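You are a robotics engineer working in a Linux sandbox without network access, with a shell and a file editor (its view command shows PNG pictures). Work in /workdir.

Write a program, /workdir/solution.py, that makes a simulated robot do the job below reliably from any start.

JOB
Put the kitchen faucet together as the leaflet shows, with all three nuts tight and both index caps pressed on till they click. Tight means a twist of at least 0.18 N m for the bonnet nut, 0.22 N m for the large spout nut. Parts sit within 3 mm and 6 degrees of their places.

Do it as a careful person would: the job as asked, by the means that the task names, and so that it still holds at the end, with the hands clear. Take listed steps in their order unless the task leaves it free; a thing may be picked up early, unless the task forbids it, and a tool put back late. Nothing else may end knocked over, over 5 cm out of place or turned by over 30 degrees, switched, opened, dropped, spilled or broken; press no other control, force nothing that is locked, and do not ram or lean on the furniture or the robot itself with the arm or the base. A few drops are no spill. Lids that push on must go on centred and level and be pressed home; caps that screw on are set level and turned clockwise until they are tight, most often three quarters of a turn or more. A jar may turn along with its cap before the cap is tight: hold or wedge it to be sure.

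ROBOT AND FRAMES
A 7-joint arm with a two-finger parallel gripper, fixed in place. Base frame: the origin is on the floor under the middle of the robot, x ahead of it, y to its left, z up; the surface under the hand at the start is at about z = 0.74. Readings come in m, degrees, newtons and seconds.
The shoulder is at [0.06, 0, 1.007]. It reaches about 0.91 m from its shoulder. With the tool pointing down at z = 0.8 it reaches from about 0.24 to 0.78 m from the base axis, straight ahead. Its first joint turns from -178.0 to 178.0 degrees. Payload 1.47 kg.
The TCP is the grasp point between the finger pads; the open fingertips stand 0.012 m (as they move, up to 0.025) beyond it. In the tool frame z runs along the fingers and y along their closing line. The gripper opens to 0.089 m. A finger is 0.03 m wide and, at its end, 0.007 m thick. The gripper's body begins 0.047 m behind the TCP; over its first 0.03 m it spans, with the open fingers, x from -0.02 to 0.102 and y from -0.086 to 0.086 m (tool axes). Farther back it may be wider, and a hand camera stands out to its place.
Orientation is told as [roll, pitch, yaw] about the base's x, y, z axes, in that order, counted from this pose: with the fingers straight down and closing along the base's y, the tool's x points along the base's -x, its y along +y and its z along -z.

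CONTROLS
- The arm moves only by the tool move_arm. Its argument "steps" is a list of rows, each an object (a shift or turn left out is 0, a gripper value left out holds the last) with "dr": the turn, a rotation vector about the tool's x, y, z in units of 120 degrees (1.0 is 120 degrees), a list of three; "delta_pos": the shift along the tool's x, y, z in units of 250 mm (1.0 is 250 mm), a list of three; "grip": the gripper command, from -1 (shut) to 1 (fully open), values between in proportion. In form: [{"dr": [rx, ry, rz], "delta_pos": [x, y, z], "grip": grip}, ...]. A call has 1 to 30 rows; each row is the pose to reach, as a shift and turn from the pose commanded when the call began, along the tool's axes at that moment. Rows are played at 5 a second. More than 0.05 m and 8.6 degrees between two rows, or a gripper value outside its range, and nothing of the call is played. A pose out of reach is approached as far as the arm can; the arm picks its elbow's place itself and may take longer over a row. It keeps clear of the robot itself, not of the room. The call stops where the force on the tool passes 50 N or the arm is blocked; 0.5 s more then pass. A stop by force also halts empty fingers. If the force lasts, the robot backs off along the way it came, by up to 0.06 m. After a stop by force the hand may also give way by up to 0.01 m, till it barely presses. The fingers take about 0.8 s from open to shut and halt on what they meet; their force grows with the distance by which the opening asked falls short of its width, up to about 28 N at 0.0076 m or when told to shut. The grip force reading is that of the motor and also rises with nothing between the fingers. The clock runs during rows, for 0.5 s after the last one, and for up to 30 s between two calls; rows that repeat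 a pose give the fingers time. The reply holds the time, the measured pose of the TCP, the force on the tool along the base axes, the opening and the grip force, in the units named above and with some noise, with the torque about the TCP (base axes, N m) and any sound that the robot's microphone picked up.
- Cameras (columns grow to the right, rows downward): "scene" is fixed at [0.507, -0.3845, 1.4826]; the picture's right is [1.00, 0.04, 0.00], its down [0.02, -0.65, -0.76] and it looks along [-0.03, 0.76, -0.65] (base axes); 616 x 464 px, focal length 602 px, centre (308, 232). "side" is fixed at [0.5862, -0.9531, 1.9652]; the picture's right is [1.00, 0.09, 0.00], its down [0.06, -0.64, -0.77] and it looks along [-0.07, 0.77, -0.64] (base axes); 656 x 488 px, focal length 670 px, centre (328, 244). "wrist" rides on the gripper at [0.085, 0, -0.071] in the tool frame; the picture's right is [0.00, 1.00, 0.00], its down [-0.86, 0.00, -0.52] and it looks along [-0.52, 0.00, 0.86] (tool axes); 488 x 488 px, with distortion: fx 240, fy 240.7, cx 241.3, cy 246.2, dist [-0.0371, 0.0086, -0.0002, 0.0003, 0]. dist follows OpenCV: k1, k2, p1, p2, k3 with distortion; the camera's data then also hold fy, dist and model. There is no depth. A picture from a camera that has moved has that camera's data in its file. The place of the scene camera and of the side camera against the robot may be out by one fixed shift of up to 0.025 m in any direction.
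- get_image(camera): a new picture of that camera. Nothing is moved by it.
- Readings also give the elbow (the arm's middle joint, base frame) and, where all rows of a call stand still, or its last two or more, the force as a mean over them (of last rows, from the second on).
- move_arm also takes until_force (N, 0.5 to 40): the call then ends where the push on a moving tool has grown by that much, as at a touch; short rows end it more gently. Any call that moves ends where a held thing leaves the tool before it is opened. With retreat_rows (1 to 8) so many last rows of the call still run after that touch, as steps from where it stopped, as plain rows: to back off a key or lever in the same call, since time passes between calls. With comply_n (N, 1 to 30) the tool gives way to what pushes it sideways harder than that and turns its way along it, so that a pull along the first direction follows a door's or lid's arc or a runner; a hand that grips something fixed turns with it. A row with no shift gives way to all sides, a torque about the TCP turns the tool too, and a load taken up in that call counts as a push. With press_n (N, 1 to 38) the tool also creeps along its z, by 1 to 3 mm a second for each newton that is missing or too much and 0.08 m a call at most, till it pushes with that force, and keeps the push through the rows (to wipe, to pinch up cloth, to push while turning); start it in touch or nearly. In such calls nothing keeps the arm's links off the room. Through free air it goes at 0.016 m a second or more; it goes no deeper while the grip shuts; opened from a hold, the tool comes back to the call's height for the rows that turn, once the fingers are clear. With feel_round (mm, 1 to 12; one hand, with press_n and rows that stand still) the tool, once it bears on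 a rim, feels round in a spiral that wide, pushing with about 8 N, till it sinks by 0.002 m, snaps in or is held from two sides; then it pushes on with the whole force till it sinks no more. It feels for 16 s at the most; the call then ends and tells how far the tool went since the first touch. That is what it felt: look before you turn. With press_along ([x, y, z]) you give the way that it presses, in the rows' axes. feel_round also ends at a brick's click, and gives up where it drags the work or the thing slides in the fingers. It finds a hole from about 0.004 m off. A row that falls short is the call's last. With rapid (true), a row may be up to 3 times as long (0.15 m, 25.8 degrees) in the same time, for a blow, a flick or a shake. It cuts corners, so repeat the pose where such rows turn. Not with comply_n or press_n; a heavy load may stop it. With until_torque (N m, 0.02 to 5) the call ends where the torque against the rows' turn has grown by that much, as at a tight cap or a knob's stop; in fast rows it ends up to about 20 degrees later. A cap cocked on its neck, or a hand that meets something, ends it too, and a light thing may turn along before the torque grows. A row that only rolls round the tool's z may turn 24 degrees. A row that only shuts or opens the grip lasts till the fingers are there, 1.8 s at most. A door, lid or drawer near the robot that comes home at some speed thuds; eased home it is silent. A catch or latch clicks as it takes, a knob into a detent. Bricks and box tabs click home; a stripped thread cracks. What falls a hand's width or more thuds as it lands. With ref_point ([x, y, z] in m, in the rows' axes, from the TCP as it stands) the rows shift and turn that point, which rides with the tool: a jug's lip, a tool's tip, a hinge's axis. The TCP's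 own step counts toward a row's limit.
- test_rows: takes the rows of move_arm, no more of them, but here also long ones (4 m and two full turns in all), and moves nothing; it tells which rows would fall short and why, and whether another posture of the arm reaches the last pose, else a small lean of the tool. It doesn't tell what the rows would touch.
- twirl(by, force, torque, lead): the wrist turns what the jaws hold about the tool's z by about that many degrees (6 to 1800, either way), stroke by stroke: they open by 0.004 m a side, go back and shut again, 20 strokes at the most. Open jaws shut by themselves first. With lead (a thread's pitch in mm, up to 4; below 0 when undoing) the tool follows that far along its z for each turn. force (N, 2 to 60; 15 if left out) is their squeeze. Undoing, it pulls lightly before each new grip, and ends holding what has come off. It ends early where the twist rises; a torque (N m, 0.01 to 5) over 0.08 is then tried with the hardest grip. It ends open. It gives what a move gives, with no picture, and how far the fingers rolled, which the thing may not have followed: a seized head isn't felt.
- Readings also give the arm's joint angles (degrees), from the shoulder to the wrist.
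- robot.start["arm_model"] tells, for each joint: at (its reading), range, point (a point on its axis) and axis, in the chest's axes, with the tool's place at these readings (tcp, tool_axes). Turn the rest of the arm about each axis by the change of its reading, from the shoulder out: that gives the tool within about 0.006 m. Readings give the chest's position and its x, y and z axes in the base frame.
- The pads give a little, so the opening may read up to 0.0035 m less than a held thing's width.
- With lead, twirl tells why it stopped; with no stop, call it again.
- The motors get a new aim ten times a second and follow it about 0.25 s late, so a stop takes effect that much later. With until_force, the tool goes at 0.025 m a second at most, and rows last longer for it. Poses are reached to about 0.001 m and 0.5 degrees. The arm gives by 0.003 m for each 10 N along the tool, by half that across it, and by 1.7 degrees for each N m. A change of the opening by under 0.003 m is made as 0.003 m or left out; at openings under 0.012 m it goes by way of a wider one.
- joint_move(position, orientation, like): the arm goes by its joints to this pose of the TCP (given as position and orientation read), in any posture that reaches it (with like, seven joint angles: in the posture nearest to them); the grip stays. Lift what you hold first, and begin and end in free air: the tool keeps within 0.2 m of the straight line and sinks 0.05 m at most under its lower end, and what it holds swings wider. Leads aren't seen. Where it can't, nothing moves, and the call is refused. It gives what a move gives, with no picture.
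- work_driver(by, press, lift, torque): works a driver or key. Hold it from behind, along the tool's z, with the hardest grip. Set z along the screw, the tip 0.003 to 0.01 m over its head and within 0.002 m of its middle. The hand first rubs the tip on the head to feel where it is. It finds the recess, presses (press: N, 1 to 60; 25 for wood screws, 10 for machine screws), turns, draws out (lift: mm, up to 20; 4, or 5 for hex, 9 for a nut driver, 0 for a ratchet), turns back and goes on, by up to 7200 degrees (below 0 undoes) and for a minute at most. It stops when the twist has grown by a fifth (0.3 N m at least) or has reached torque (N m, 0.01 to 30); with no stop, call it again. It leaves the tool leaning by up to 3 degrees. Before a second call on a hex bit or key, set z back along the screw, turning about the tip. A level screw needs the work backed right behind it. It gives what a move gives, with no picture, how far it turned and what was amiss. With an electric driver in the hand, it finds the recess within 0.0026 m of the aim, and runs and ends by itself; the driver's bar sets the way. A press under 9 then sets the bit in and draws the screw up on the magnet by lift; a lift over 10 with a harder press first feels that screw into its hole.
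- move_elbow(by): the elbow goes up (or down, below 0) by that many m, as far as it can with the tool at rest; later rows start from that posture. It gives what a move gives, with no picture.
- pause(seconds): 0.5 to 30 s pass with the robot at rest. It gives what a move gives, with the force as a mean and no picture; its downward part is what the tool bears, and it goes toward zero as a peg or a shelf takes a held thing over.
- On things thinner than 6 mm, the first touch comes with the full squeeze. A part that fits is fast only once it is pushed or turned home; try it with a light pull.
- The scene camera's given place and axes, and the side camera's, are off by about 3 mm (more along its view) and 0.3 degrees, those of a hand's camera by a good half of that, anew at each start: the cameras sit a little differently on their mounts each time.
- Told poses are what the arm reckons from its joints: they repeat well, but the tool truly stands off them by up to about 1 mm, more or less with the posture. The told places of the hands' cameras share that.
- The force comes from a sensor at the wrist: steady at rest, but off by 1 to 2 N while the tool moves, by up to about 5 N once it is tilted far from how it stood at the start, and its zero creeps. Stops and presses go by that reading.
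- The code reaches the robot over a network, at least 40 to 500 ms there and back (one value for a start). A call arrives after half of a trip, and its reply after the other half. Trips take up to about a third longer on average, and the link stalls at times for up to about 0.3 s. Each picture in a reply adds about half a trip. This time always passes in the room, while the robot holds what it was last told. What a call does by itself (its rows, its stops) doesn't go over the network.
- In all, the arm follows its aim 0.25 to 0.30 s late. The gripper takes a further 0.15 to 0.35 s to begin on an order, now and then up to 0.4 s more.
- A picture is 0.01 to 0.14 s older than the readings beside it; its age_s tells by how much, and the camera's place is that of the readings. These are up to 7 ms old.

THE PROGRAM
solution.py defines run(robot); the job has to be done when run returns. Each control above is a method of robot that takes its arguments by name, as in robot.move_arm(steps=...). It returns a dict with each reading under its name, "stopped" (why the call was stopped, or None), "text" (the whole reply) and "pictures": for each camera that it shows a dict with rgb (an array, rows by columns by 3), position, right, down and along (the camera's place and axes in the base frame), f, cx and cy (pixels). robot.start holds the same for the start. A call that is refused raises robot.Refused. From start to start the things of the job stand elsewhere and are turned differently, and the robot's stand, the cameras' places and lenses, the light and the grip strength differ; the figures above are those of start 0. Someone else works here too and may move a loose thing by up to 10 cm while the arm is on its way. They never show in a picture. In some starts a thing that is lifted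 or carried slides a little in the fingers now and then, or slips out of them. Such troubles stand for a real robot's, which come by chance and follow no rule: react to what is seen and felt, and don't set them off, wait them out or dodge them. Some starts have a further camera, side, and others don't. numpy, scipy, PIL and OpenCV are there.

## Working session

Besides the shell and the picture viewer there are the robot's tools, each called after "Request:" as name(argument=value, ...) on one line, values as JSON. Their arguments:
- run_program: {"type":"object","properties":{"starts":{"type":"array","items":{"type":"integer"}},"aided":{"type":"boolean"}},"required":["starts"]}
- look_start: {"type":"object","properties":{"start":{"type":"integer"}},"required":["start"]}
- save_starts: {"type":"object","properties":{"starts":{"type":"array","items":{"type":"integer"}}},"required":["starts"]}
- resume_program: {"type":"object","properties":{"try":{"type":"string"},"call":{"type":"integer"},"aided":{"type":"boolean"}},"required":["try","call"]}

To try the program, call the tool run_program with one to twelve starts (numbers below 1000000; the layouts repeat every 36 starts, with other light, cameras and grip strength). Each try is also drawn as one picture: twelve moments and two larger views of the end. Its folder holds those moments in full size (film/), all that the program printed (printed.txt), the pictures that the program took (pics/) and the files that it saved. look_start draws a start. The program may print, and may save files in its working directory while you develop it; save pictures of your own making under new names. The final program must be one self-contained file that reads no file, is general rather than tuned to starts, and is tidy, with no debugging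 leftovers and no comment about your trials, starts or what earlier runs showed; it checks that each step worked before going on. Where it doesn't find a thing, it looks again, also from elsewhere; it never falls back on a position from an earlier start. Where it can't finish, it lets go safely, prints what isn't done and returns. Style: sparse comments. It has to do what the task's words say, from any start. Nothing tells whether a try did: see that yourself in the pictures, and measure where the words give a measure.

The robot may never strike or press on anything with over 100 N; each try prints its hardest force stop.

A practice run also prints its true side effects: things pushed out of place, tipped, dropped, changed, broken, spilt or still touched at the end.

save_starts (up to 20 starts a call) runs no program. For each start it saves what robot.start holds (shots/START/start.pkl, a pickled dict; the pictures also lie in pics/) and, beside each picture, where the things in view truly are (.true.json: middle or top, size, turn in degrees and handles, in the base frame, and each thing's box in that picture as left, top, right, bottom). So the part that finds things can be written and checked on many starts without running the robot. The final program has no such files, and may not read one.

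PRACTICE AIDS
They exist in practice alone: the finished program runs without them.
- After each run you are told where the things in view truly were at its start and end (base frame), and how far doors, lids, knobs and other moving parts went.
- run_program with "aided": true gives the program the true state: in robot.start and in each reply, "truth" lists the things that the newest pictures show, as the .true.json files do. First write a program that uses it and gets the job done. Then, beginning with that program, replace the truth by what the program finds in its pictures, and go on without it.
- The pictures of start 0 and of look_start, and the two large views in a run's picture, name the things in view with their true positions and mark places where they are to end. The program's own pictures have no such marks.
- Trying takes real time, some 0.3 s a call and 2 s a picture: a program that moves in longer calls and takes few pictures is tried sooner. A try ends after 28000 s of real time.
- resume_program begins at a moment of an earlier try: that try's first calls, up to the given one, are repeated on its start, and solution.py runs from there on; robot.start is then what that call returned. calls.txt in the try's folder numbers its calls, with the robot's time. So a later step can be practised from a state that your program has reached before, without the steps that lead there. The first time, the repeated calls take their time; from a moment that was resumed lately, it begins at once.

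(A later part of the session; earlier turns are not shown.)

Request:
run_program(starts=[287,288,289,290,291,292,293,294,295,296,297,298])

```text
start 287: the program ran to its end; ended at 1404 s after 746 calls; force stops 0; side effects: none; picture: runs/042_start287/film.png
truly, at the start (base frame, m): hot cartridge middle [0.514, 0.297, 0.777], turned -109.0 degrees; faucet knob middle [0.37, 0.308, 0.752], turned 31.0 degrees; cold cartridge middle [0.375, 0.561, 0.754], turned 32.0 degrees; faucet knob middle [0.514, 0.176, 0.752], turned 4.0 degrees; spout bushing middle [0.516, 0.57, 0.756], turned -169.0 degrees; gooseneck spout middle [0.816, 0.066, 0.852], turned -45.0 degrees; bonnet nut middle [0.453, 0.256, 0.752], turned 50.0 degrees; hot index cap middle [0.606, 0.21, 0.747], turned 22.0 degrees; bonnet nut middle [0.627, 0.1, 0.752], turned -38.0 degrees; cold index cap middle [0.69, 0.012, 0.747], turned -114.0 degrees; large spout nut middle [0.455, 0.351, 0.751], turned 70.0 degrees
truly, at the end (base frame, m): hot cartridge middle [0.576, 0.365, 0.831], turned -110.0 degrees; faucet knob middle [0.719, 0.221, 0.845], turned 5.0 degrees; cold cartridge middle [0.719, 0.222, 0.831], turned -167.0 degrees; faucet knob middle [0.575, 0.365, 0.845], turned 15.0 degrees; spout bushing middle [0.646, 0.293, 0.812], turned 164.0 degrees; gooseneck spout middle [0.605, 0.252, 0.904], turned -45.0 degrees; bonnet nut middle [0.575, 0.365, 0.821], turned 55.0 degrees; hot index cap middle [0.576, 0.365, 0.865], turned 23.0 degrees; bonnet nut middle [0.719, 0.221, 0.821], turned -24.0 degrees; cold index cap middle [0.719, 0.222, 0.865], turned -71.0 degrees; large spout nut middle [0.647, 0.293, 0.82], turned 56.0 degrees
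truly, parts that move: vise jaw slides from 0 (shut) to 33 (open) mm: 0 at the start, 0 to 0 on the way, 0 at the end

start 288: the program ran to its end; ended at 1273 s after 723 calls; force stops 0; side effects: none; picture: runs/042_start288/film.png
truly, at the start (base frame, m): hot cartridge middle [0.434, 0.635, 0.777], turned -82.0 degrees; faucet knob middle [0.247, 0.4, 0.752], turned -109.0 degrees; cold cartridge middle [0.389, 0.391, 0.777], turned -98.0 degrees; faucet knob middle [0.546, 0.166, 0.752], turned 4.0 degrees; spout bushing middle [0.484, 0.208, 0.756], turned 122.0 degrees; gooseneck spout middle [0.71, 0.101, 0.852], turned -45.0 degrees; bonnet nut middle [0.417, 0.547, 0.752], turned -176.0 degrees; hot index cap middle [0.306, 0.603, 0.747], turned 79.0 degrees; bonnet nut middle [0.464, 0.14, 0.752], turned -40.0 degrees; cold index cap middle [0.56, 0.09, 0.747], turned -165.0 degrees; large spout nut middle [0.405, 0.283, 0.751], turned -150.0 degrees
truly, at the end (base frame, m): hot cartridge middle [0.47, 0.401, 0.831], turned -95.0 degrees; faucet knob middle [0.469, 0.4, 0.845], turned -130.0 degrees; cold cartridge middle [0.613, 0.257, 0.831], turned -106.0 degrees; faucet knob middle [0.613, 0.257, 0.845], turned 14.0 degrees; spout bushing middle [0.54, 0.328, 0.812], turned 131.0 degrees; gooseneck spout middle [0.499, 0.289, 0.905], turned -46.0 degrees; bonnet nut middle [0.469, 0.401, 0.821], turned -178.0 degrees; hot index cap middle [0.47, 0.401, 0.865], turned 58.0 degrees; bonnet nut middle [0.613, 0.257, 0.821], turned -15.0 degrees; cold index cap middle [0.613, 0.257, 0.865], turned -154.0 degrees; large spout nut middle [0.541, 0.329, 0.82], turned -176.0 degrees
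truly, parts that move: vise jaw slides from 0 (shut) to 33 (open) mm: 0 at the start, 0 to 0 on the way, 0 at the end; vise crank turns from 0 (shut) to 1980 (open) degrees: 0 at the start, 0 to 0 on the way, 0 at the end

start 289: the program ran to its end; ended at 1228 s after 699 calls; force stops 0; side effects: none; picture: runs/042_start289/film.png
truly, at the start (base frame, m): hot cartridge middle [0.466, 0.271, 0.777], turned -68.0 degrees; faucet knob middle [0.298, 0.344, 0.752], turned -9.0 degrees; cold cartridge middle [0.389, 0.502, 0.777], turned 16.0 degrees; faucet knob middle [0.781, 0.142, 0.752], turned 36.0 degrees; spout bushing middle [0.592, 0.13, 0.756], turned 126.0 degrees; gooseneck spout middle [0.78, 0.031, 0.852], turned -45.0 degrees; bonnet nut middle [0.379, 0.241, 0.752], turned -163.0 degrees; hot index cap middle [0.502, 0.467, 0.747], turned 162.0 degrees; bonnet nut middle [0.614, 0.016, 0.752], turned 152.0 degrees; cold index cap middle [0.66, 0.093, 0.747], turned 29.0 degrees; large spout nut middle [0.508, 0.09, 0.751], turned 9.0 degrees; faucet leaflet middle [0.777, 0.347, 0.873], turned -44.0 degrees
truly, at the end (base frame, m): hot cartridge middle [0.54, 0.33, 0.831], turned -70.0 degrees; faucet knob middle [0.539, 0.33, 0.845], turned -30.0 degrees; cold cartridge middle [0.684, 0.186, 0.831], turned -24.0 degrees; faucet knob middle [0.683, 0.186, 0.845], turned 88.0 degrees; spout bushing middle [0.611, 0.258, 0.812], turned 145.0 degrees; gooseneck spout middle [0.569, 0.217, 0.904], turned -46.0 degrees; bonnet nut middle [0.54, 0.33, 0.821], turned 171.0 degrees; hot index cap middle [0.54, 0.33, 0.865], turned 152.0 degrees; bonnet nut middle [0.684, 0.186, 0.821], turned 154.0 degrees; cold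 index cap middle [0.684, 0.186, 0.865], turned 21.0 degrees; large spout nut middle [0.612, 0.258, 0.82], turned -6.0 degrees
truly, parts that move: vise jaw slides from 0 (shut) to 33 (open) mm: 0 at the start, 0 to 0 on the way, 0 at the end; vise crank turns from 0 (shut) to 1980 (open) degrees: 0 at the start, 0 to 0 on the way, 0 at the end

start 290: the program ran to its end; ended at 1564 s after 852 calls; force stops 0; side effects: faucet spout on the floor; picture: runs/042_start290/film.png
truly, at the start (base frame, m): hot cartridge middle [0.51, 0.626, 0.777], turned 129.0 degrees; faucet knob middle [0.478, 0.572, 0.752], turned 39.0 degrees; cold cartridge middle [0.352, 0.527, 0.777], turned -40.0 degrees; faucet knob middle [0.587, 0.155, 0.752], turned -118.0 degrees; spout bushing middle [0.468, 0.476, 0.756], turned 87.0 degrees; gooseneck spout middle [0.78, 0.101, 0.852], turned -45.0 degrees; bonnet nut middle [0.336, 0.41, 0.752], turned -156.0 degrees; hot index cap middle [0.255, 0.475, 0.747], turned -2.0 degrees; bonnet nut middle [0.691, 0.109, 0.752], turned -28.0 degrees; cold index cap middle [0.48, 0.189, 0.747], turned -87.0 degrees; large spout nut middle [0.641, 0.043, 0.751], turned -42.0 degrees
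truly, at the end (base frame, m): hot cartridge middle [0.54, 0.401, 0.831], turned 111.0 degrees; faucet knob middle [0.54, 0.401, 0.845], turned 23.0 degrees; cold cartridge middle [0.684, 0.257, 0.831], turned -84.0 degrees; faucet knob middle [0.683, 0.257, 0.845], turned -111.0 degrees; spout bushing middle [0.611, 0.329, 0.812], turned 24.0 degrees; gooseneck spout middle [0.471, -0.168, 0.013], turned 20.0 degrees; bonnet nut middle [0.54, 0.401, 0.821], turned 176.0 degrees; hot index cap middle [0.54, 0.401, 0.865], turned -28.0 degrees; bonnet nut middle [0.684, 0.257, 0.821], turned -19.0 degrees; cold index cap middle [0.684, 0.257, 0.865], turned -88.0 degrees; large spout nut middle [0.612, 0.329, 0.82], turned 0.0 degrees
truly, parts that move: vise jaw slides from 0 (shut) to 33 (open) mm: 0 at the start, 0 to 0 on the way, 0 at the end
Trouble: the spout slipped out of the fingers.
Trouble: the spout was not found.
Trouble: the spout was not found.
Trouble: the spout was not found.
Trouble: the spout was not found.
Trouble: the spout was not found.
Trouble: the spout was not found.
Trouble: the spout was not found.
Trouble: the spout was not found.
Not done: spout (middle)

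start 291: the program ran to its end; ended at 1294 s after 756 calls; force stops 0; side effects: none; picture: runs/042_start291/film.png
truly, at the start (base frame, m): hot cartridge middle [0.293, 0.401, 0.777], turned 1.0 degrees; faucet knob middle [0.439, 0.362, 0.752], turned 117.0 degrees; cold cartridge middle [0.449, 0.435, 0.777], turned -131.0 degrees; faucet knob middle [0.781, -0.002, 0.752], turned -175.0 degrees; spout bushing middle [0.507, 0.57, 0.756], turned 176.0 degrees; gooseneck spout middle [0.78, 0.101, 0.852], turned -45.0 degrees; bonnet nut middle [0.383, 0.299, 0.752], turned 167.0 degrees; hot index cap middle [0.467, 0.521, 0.747], turned 163.0 degrees; bonnet nut middle [0.58, 0.136, 0.752], turned 109.0 degrees; cold index cap middle [0.636, 0.03, 0.747], turned -75.0 degrees; large spout nut middle [0.49, 0.244, 0.751], turned -118.0 degrees
truly, at the end (base frame, m): hot cartridge middle [0.54, 0.401, 0.831], turned -17.0 degrees; faucet knob middle [0.54, 0.4, 0.845], turned 102.0 degrees; cold cartridge middle [0.683, 0.257, 0.831], turned -150.0 degrees; faucet knob middle [0.683, 0.257, 0.845], turned 153.0 degrees; spout bushing middle [0.611, 0.329, 0.812], turned 171.0 degrees; gooseneck spout middle [0.57, 0.287, 0.904], turned -44.0 degrees; bonnet nut middle [0.54, 0.401, 0.821], turned 178.0 degrees; hot index cap middle [0.54, 0.401, 0.865], turned -147.0 degrees; bonnet nut middle [0.684, 0.257, 0.821], turned 99.0 degrees; cold index cap middle [0.683, 0.257, 0.865], turned -46.0 degrees; large spout nut middle [0.612, 0.329, 0.82], turned -120.0 degrees
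truly, parts that move: vise jaw slides from 0 (shut) to 33 (open) mm: 0 at the start, 0 to 0 on the way, 0 at the end; vise crank turns from 0 (shut) to 1980 (open) degrees: 0 at the start, 0 to 0 on the way, 0 at the end
Trouble: the large nut slipped out of the fingers.

start 292: the program ran to its end; ended at 1271 s after 734 calls; force stops 0; side effects: none; picture: runs/042_start292/film.png
truly, at the start (base frame, m): hot cartridge middle [0.203, 0.49, 0.777], turned 58.0 degrees; faucet knob middle [0.205, 0.354, 0.752], turned -60.0 degrees; cold cartridge middle [0.208, 0.642, 0.778], turned -28.0 degrees; faucet knob middle [0.42, 0.17, 0.752], turned 52.0 degrees; spout bushing middle [0.102, 0.434, 0.756], turned -19.0 degrees; gooseneck spout middle [0.568, 0.172, 0.852], turned -45.0 degrees; bonnet nut middle [0.299, 0.286, 0.752], turned 125.0 degrees; hot index cap middle [0.35, 0.23, 0.747], turned -82.0 degrees; bonnet nut middle [0.441, 0.077, 0.752], turned -161.0 degrees; cold index cap middle [0.36, 0.324, 0.747], turned 126.0 degrees; large spout nut middle [0.424, 0.277, 0.751], turned -69.0 degrees
truly, at the end (base frame, m): hot cartridge middle [0.328, 0.472, 0.831], turned 43.0 degrees; faucet knob middle [0.328, 0.471, 0.845], turned -63.0 degrees; cold cartridge middle [0.471, 0.327, 0.831], turned -64.0 degrees; faucet knob middle [0.471, 0.327, 0.845], turned 64.0 degrees; spout bushing middle [0.399, 0.399, 0.812], turned -54.0 degrees; gooseneck spout middle [0.357, 0.358, 0.904], turned -45.0 degrees; bonnet nut middle [0.328, 0.471, 0.821], turned 137.0 degrees; hot index cap middle [0.328, 0.472, 0.865], turned -56.0 degrees; bonnet nut middle [0.471, 0.328, 0.821], turned -126.0 degrees; cold index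 cap middle [0.471, 0.327, 0.865], turned 119.0 degrees; large spout nut middle [0.4, 0.399, 0.82], turned -43.0 degrees; faucet leaflet middle [0.478, 0.553, 0.873], turned -43.0 degrees
truly, parts that move: vise jaw slides from 0 (shut) to 33 (open) mm: 0 at the start, 0 to 0 on the way, 0 at the end; vise crank turns from 0 (shut) to 1980 (open) degrees: 0 at the start, 0 to 0 on the way, 0 at the end

start 293: the program ran to its end; ended at 1576 s after 781 calls; force stops 0; side effects: none; picture: runs/042_start293/film.png
truly, at the start (base frame, m): hot cartridge middle [0.424, 0.335, 0.777], turned 155.0 degrees; faucet knob middle [0.45, 0.121, 0.752], turned 178.0 degrees; cold cartridge middle [0.327, 0.45, 0.777], turned 177.0 degrees; faucet knob middle [0.724, 0.008, 0.752], turned -10.0 degrees; spout bushing middle [0.404, 0.266, 0.756], turned -18.0 degrees; gooseneck spout middle [0.78, -0.04, 0.852], turned -45.0 degrees; bonnet nut middle [0.454, 0.23, 0.752], turned 45.0 degrees; hot index cap middle [0.556, 0.075, 0.747], turned 154.0 degrees; bonnet nut middle [0.505, 0.018, 0.752], turned 62.0 degrees; cold index cap middle [0.895, 0.031, 0.747], turned 153.0 degrees; large spout nut middle [0.637, -0.078, 0.751], turned -176.0 degrees
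truly, at the end (base frame, m): hot cartridge middle [0.54, 0.259, 0.831], turned 135.0 degrees; faucet knob middle [0.54, 0.259, 0.845], turned -169.0 degrees; cold cartridge middle [0.684, 0.115, 0.831], turned 129.0 degrees; faucet knob middle [0.683, 0.115, 0.845], turned 7.0 degrees; spout bushing middle [0.611, 0.187, 0.812], turned -34.0 degrees; gooseneck spout middle [0.57, 0.145, 0.904], turned -45.0 degrees; bonnet nut middle [0.54, 0.259, 0.821], turned -2.0 degrees; hot index cap middle [0.54, 0.259, 0.865], turned -173.0 degrees; bonnet nut middle [0.684, 0.115, 0.821], turned 25.0 degrees; cold index cap middle [0.684, 0.115, 0.865], turned 140.0 degrees; large spout nut middle [0.612, 0.187, 0.82], turned -134.0 degrees
truly, parts that move: vise jaw slides from 0 (shut) to 33 (open) mm: 0 at the start, 0 to 0 on the way, 0 at the end
Trouble: the bushing is not under the fingers.

start 294: the program ran to its end; ended at 1448 s after 704 calls; force stops 0; side effects: none; picture: runs/042_start294/film.png
truly, at the start (base frame, m): hot cartridge middle [0.409, 0.276, 0.777], turned 138.0 degrees; faucet knob middle [0.189, 0.433, 0.752], turned 12.0 degrees; cold cartridge middle [0.274, 0.327, 0.777], turned 164.0 degrees; faucet knob middle [0.723, -0.057, 0.752], turned -104.0 degrees; spout bushing middle [0.438, 0.436, 0.756], turned 113.0 degrees; gooseneck spout middle [0.745, 0.066, 0.852], turned -45.0 degrees; bonnet nut middle [0.692, 0.106, 0.752], turned 112.0 degrees; hot index cap middle [0.49, 0.106, 0.747], turned -100.0 degrees; bonnet nut middle [0.387, 0.221, 0.752], turned -60.0 degrees; cold index cap middle [0.559, 0.056, 0.747], turned 109.0 degrees; large spout nut middle [0.513, 0.189, 0.751], turned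 -45.0 degrees
truly, at the end (base frame, m): hot cartridge middle [0.505, 0.365, 0.831], turned 140.0 degrees; faucet knob middle [0.505, 0.365, 0.845], turned -27.0 degrees; cold cartridge middle [0.648, 0.222, 0.831], turned 126.0 degrees; faucet knob middle [0.648, 0.221, 0.845], turned -68.0 degrees; spout bushing middle [0.577, 0.293, 0.812], turned 99.0 degrees; gooseneck spout middle [0.535, 0.252, 0.904], turned -45.0 degrees; bonnet nut middle [0.648, 0.221, 0.821], turned 128.0 degrees; hot index cap middle [0.505, 0.365, 0.865], turned -76.0 degrees; bonnet nut middle [0.505, 0.365, 0.821], turned -63.0 degrees; cold index cap middle [0.648, 0.222, 0.865], turned 125.0 degrees; large spout nut middle [0.576, 0.293, 0.82], turned -62.0 degrees
truly, parts that move: vise jaw slides from 0 (shut) to 33 (open) mm: 0 at the start, 0 to 0 on the way, 0 at the end

start 295: the program ran to its end; ended at 1246 s after 715 calls; force stops 0; side effects: none; picture: runs/042_start295/film.png
truly, at the start (base frame, m): hot cartridge middle [0.506, 0.41, 0.777], turned 59.0 degrees; faucet knob middle [0.544, 0.049, 0.752], turned 72.0 degrees; cold cartridge middle [0.484, 0.485, 0.777], turned 28.0 degrees; faucet knob middle [0.793, -0.048, 0.752], turned 80.0 degrees; spout bushing middle [0.471, 0.249, 0.756], turned 180.0 degrees; gooseneck spout middle [0.78, 0.031, 0.852], turned -45.0 degrees; bonnet nut middle [0.651, -0.007, 0.752], turned 0.0 degrees; hot index cap middle [0.337, 0.27, 0.747], turned -175.0 degrees; bonnet nut middle [0.412, 0.343, 0.752], turned -39.0 degrees; cold index cap middle [0.7, 0.076, 0.747], turned -146.0 degrees; large spout nut middle [0.57, 0.144, 0.751], turned 115.0 degrees; faucet leaflet middle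 [0.743, 0.366, 0.873], turned -47.0 degrees
truly, at the end (base frame, m): hot cartridge middle [0.54, 0.33, 0.831], turned 45.0 degrees; faucet knob middle [0.539, 0.33, 0.845], turned 102.0 degrees; cold cartridge middle [0.684, 0.186, 0.831], turned -1.0 degrees; faucet knob middle [0.683, 0.186, 0.845], turned 30.0 degrees; spout bushing middle [0.611, 0.258, 0.812], turned 179.0 degrees; gooseneck spout middle [0.568, 0.218, 0.904], turned -47.0 degrees; bonnet nut middle [0.683, 0.186, 0.821], turned 34.0 degrees; hot index cap middle [0.54, 0.33, 0.865], turned 174.0 degrees; bonnet nut middle [0.54, 0.33, 0.821], turned -10.0 degrees; cold index cap middle [0.684, 0.186, 0.865], turned 176.0 degrees; large spout nut middle [0.612, 0.258, 0.82], turned 173.0 degrees
truly, parts that move: vise jaw slides from 0 (shut) to 33 (open) mm: 0 at the start, 0 to 0 on the way, 0 at the end; vise crank turns from 0 (shut) to 1980 (open) degrees: 0 at the start, 0 to 0 on the way, 0 at the end

start 296: the program ran to its end; ended at 1425 s after 749 calls; force stops 0; side effects: none; picture: runs/042_start296/film.png
truly, at the start (base frame, m): hot cartridge middle [0.36, 0.414, 0.777], turned 145.0 degrees; faucet knob middle [0.42, 0.315, 0.752], turned 125.0 degrees; cold cartridge middle [0.298, 0.385, 0.777], turned -104.0 degrees; faucet knob middle [0.529, 0.153, 0.752], turned -26.0 degrees; spout bushing middle [0.388, 0.246, 0.756], turned -126.0 degrees; gooseneck spout middle [0.745, 0.137, 0.852], turned -45.0 degrees; bonnet nut middle [0.247, 0.476, 0.752], turned 152.0 degrees; hot index cap middle [0.55, 0.47, 0.747], turned -109.0 degrees; bonnet nut middle [0.777, 0.028, 0.752], turned -16.0 degrees; cold index cap middle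 [0.55, 0.222, 0.747], turned 98.0 degrees; large spout nut middle [0.619, 0.172, 0.751], turned -125.0 degrees
truly, at the end (base frame, m): hot cartridge middle [0.505, 0.436, 0.831], turned 134.0 degrees; faucet knob middle [0.504, 0.436, 0.845], turned 123.0 degrees; cold cartridge middle [0.648, 0.292, 0.831], turned -135.0 degrees; faucet knob middle [0.648, 0.292, 0.845], turned -10.0 degrees; spout bushing middle [0.576, 0.364, 0.812], turned -126.0 degrees; gooseneck spout middle [0.534, 0.322, 0.904], turned -45.0 degrees; bonnet nut middle [0.505, 0.436, 0.821], turned 119.0 degrees; hot index cap middle [0.505, 0.436, 0.865], turned -101.0 degrees; bonnet nut middle [0.648, 0.292, 0.821], turned -18.0 degrees; cold index cap middle [0.648, 0.292, 0.865], turned 127.0 degrees; large spout nut middle [0.576, 0.364, 0.82], turned -116.0 degrees
truly, parts that move: vise jaw slides from 0 (shut) to 33 (open) mm: 0 at the start, 0 to 0 on the way, 0 at the end; vise crank turns from 0 (shut) to 1980 (open) degrees: 0 at the start, 0 to 0 on the way, 0 at the end

start 297: the program ran to its end; ended at 1307 s after 767 calls; force stops 0; side effects: none; picture: runs/042_start297/film.png
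truly, at the start (base frame, m): hot cartridge middle [0.359, 0.442, 0.777], turned -99.0 degrees; faucet knob middle [0.466, 0.712, 0.752], turned 119.0 degrees; cold cartridge middle [0.327, 0.508, 0.777], turned 84.0 degrees; faucet knob middle [0.464, 0.26, 0.752], turned -139.0 degrees; spout bushing middle [0.264, 0.44, 0.756], turned -164.0 degrees; gooseneck spout middle [0.71, 0.172, 0.852], turned -45.0 degrees; bonnet nut middle [0.43, 0.383, 0.752], turned -58.0 degrees; hot index cap middle [0.517, 0.194, 0.747], turned 99.0 degrees; bonnet nut middle [0.384, 0.3, 0.752], turned 0.0 degrees; cold index cap middle [0.597, 0.083, 0.747], turned 164.0 degrees; large spout nut middle [0.63, 0.191, 0.751], turned 129.0 degrees; faucet leaflet middle [0.663, 0.514, 0.873], turned -48.0 degrees
truly, at the end (base frame, m): hot cartridge middle [0.469, 0.472, 0.831], turned -106.0 degrees; faucet knob middle [0.613, 0.328, 0.845], turned 94.0 degrees; cold cartridge middle [0.613, 0.328, 0.831], turned 36.0 degrees; faucet knob middle [0.469, 0.471, 0.845], turned -125.0 degrees; spout bushing middle [0.542, 0.399, 0.812], turned 171.0 degrees; gooseneck spout middle [0.5, 0.357, 0.904], turned -44.0 degrees; bonnet nut middle [0.469, 0.471, 0.821], turned -51.0 degrees; hot index cap middle [0.469, 0.472, 0.865], turned 123.0 degrees; bonnet nut middle [0.613, 0.328, 0.821], turned -11.0 degrees; cold index cap middle [0.613, 0.328, 0.865], turned -171.0 degrees; large spout nut middle [0.541, 0.399, 0.82], turned -111.0 degrees
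truly, parts that move: vise jaw slides from 0 (shut) to 33 (open) mm: 0 at the start, 0 to 0 on the way, 0 at the end; vise crank turns from 0 (shut) to 1980 (open) degrees: 0 at the start, 0 to 0 on the way, 0 at the end
Trouble: the cold cartridge slipped out of the fingers.

start 298: the program ran to its end; ended at 1294 s after 691 calls; force stops 0; side effects: none; picture: runs/042_start298/film.png
truly, at the start (base frame, m): hot cartridge middle [0.461, 0.319, 0.777], turned -19.0 degrees; faucet knob middle [0.32, 0.309, 0.752], turned 53.0 degrees; cold cartridge middle [0.527, 0.452, 0.777], turned -54.0 degrees; faucet knob middle [0.58, 0.152, 0.752], turned 59.0 degrees; spout bushing middle [0.656, 0.022, 0.756], turned 142.0 degrees; gooseneck spout middle [0.816, -0.005, 0.852], turned -45.0 degrees; bonnet nut middle [0.372, 0.478, 0.752], turned -60.0 degrees; hot index cap middle [0.493, 0.27, 0.747], turned -130.0 degrees; bonnet nut middle [0.748, 0.023, 0.752], turned 90.0 degrees; cold index cap middle [0.593, 0.043, 0.747], turned 92.0 degrees; large spout nut middle [0.438, 0.197, 0.751], turned 92.0 degrees
truly, at the end (base frame, m): hot cartridge middle [0.575, 0.295, 0.831], turned -26.0 degrees; faucet knob middle [0.719, 0.151, 0.845], turned 11.0 degrees; cold cartridge middle [0.719, 0.151, 0.831], turned -87.0 degrees; faucet knob middle [0.575, 0.294, 0.845], turned 72.0 degrees; spout bushing middle [0.647, 0.223, 0.812], turned 158.0 degrees; gooseneck spout middle [0.604, 0.182, 0.904], turned -46.0 degrees; bonnet nut middle [0.575, 0.294, 0.821], turned -72.0 degrees; hot index cap middle [0.575, 0.295, 0.865], turned -155.0 degrees; bonnet nut middle [0.719, 0.151, 0.821], turned 92.0 degrees; cold index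 cap middle [0.719, 0.151, 0.865], turned 100.0 degrees; large spout nut middle [0.647, 0.223, 0.82], turned 110.0 degrees
truly, parts that move: vise jaw slides from 0 (shut) to 33 (open) mm: 0 at the start, 0 to 0 on the way, 0 at the end; vise crank turns from 0 (shut) to 1980 (open) degrees: 0 at the start, 0 to 0 on the way, 0 at the end
```

```bash
cd /workdir; ls runs/042_start290/pics | grep png | tail -75 | head -16 | tr '\n' ' '; echo; sed -n '660,700p' runs/042_start290/calls.txt | tr '\n' ';'; cat pics.py t82.py
```

```text
644_wrist.png 647_wrist.png 650_wrist.png 655_wrist.png 670_wrist.png 673_wrist.png 676_wrist.png 681_wrist.png 698_wrist.png 701_wrist.png 704_wrist.png 709_wrist.png 726_wrist.png 729_wrist.png 732_wrist.png 737_wrist.png 
660 1217.2 s move_arm;661 1220.8 s move_arm;662 1224.3 s move_arm;663 1226.6 s move_arm;664 1228.0 s move_arm;665 1230.3 s move_arm;666 1232.3 s move_arm;667 1232.7 s get_image;668 1234.5 s move_arm;669 1237.9 s move_arm;670 1238.1 s get_image;671 1240.1 s move_arm;672 1241.2 s move_arm;673 1241.5 s get_image;674 1243.6 s move_arm;675 1245.4 s move_arm;676 1248.5 s move_arm;677 1249.6 s move_arm;678 1249.9 s get_image;679 1251.5 s move_arm;680 1252.8 s move_arm;681 1260.1 s move_arm;682 1261.6 s move_arm;683 1262.9 s move_arm;684 1264.5 s move_arm;685 1265.6 s move_arm;686 1267.4 s move_arm;687 1268.8 s move_arm;688 1272.3 s move_arm;689 1276.0 s move_arm;690 1278.3 s move_arm;691 1279.7 s move_arm;692 1281.4 s move_arm;693 1284.9 s move_arm;694 1285.2 s get_image;695 1288.8 s move_arm;696 1289.0 s get_image;697 1292.5 s move_arm;698 1293.8 s move_arm;699 1296.7 s move_arm;700 1297.7 s move_arm;import sys,cv2,numpy as np
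from dev import *
from PIL import Image
ims=[]
for a in sys.argv[1:]:
    d,ns=a.split(':')
    for n in ns.split(','): ims.append(label(np.array(Image.open('runs/%s/pics/%03d_wrist.png'%(d,int(n))).convert('RGB')),d[-3:]+' '+n))
save(tile(ims,4),'a')
from dev import *
import json
from PIL import Image
def pic(d,n):
    j=json.load(open('runs/%s/pics/%03d_wrist.json'%(d,n))); j['rgb']=np.array(Image.open('runs/%s/pics/%03d_wrist.png'%(d,n)).convert('RGB'))
    for k in('position','right','down','along','dist'): j[k]=np.array(j[k])
    return j
S=pickle.load(open('runs/037_start263/shots.pkl','rb')); c=S[0]
cam=View(c['pic']).told; rel=Frame(c['p'],c['R']).inverse()@cam
def view(d,n,w):
    j=pic(d,n); tool=View(j).told@rel.inverse(); v=View(j,tool,w); v.rgb=j['rgb']; v.tool=tool; v.n=n; return v
if __name__=='__main__':
    ims=[]
    for n in (699,715,718,721,728,730):
        v=view('036_start263',n,.019); print(n,pose_near(v.tool))
        ims.append(label(up(v.rgb[250:350,190:300+0],4),str(n)))
    for c in S:
        if 640<c['n']<700 and ('look_at_load' in c['tag'] or 'still' in c['tag']):
            print(c['n'],c['tag'],pose_near(Frame(c['p'],c['R'])),c['in_hand'] and c['in_hand'][0]); ims.append(label(up(c['pic']['rgb'][250:350,190:300],4),'re %d'%c['n']))
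    save(tile(ims,4),'a')
```

View /workdir/runs/042_start290/film.png

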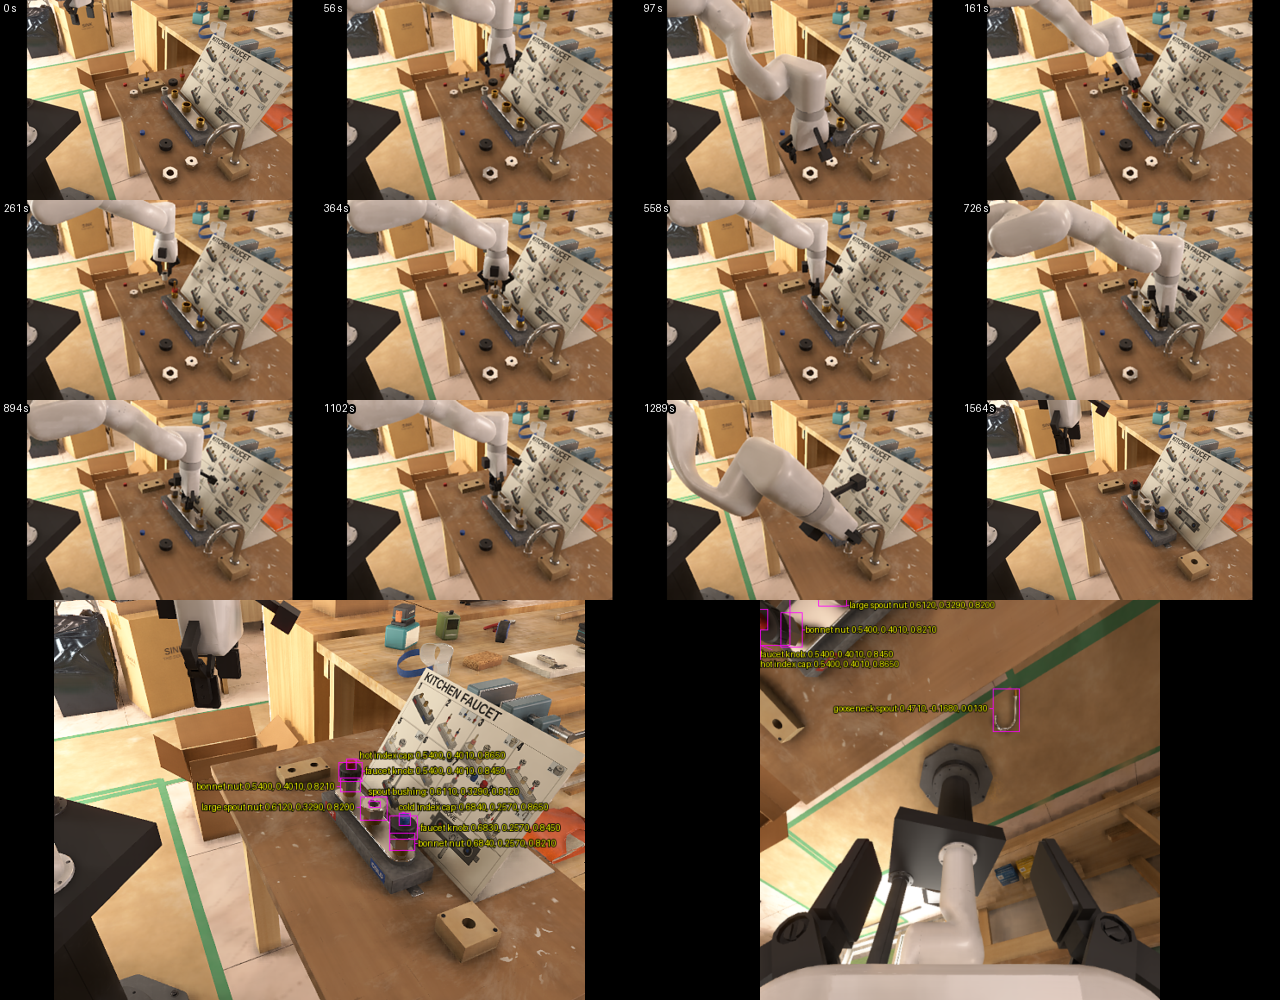

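```bash
cd /workdir && md5sum solution.py core.py tmp/solution_v2.py && wc -l solution.py && python3 -m py_compile solution.py && echo compiled && grep -nE "^(import|from) " solution.py; echo '--- file access / aids:'; grep -nE "open\(|pickle|imread|imwrite|np\.load|np\.save|truth|\.json|os\.|sleep" solution.py; echo '--- comments:'; grep -nE "#" solution.py | head -60; echo '--- prints:'; grep -n "print(" solution.py
```

```text
3d6bfec20ca14ff9438c8ea4a28abb7e  solution.py
3d6bfec20ca14ff9438c8ea4a28abb7e  core.py
3d6bfec20ca14ff9438c8ea4a28abb7e  tmp/solution_v2.py
1984 solution.py
compiled
2:import copy
3:import functools
4:import itertools
6:import cv2
7:import numpy as np
8:from scipy.ndimage import map_coordinates, maximum_filter
9:from scipy.optimize import least_squares
10:from scipy.spatial.transform import Rotation
--- file access / aids:
--- comments:
89:# ---------------------------------------------------------------- shapes
90:# outline(eye) gives the edges seen from a point, as points and steps along them.
271:# ---------------------------------------------------------------- pictures
509:# ---------------------------------------------------------------- free space
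510:# A hand pose for planning is (x, y, z, azimuth, tilt); the closing line stays level.
676:# ---------------------------------------------------------------- the arm
766:# ---------------------------------------------------------------- what lies where
1028:# ---------------------------------------------------------------- choosing grasps
1353:# ---------------------------------------------------------------- the job
1371:    # ------------------------------------------------------------ moving
1410:    # ------------------------------------------------------------ looking
1592:    # ------------------------------------------------------------ handling
1736:            # A load that has slid down in the fingers bottoms out early.
1832:    # ------------------------------------------------------------ the spout
1883:    # ------------------------------------------------------------ the steps
1900:            # It may have dropped right onto its port; the next step feels for it there.
--- prints:
1960:                print(f'Trouble: {trouble}.')
1980:            print('Not done: ' + ', '.join(f'{shape.name} ({port})' for shape, port in self.todo))
```

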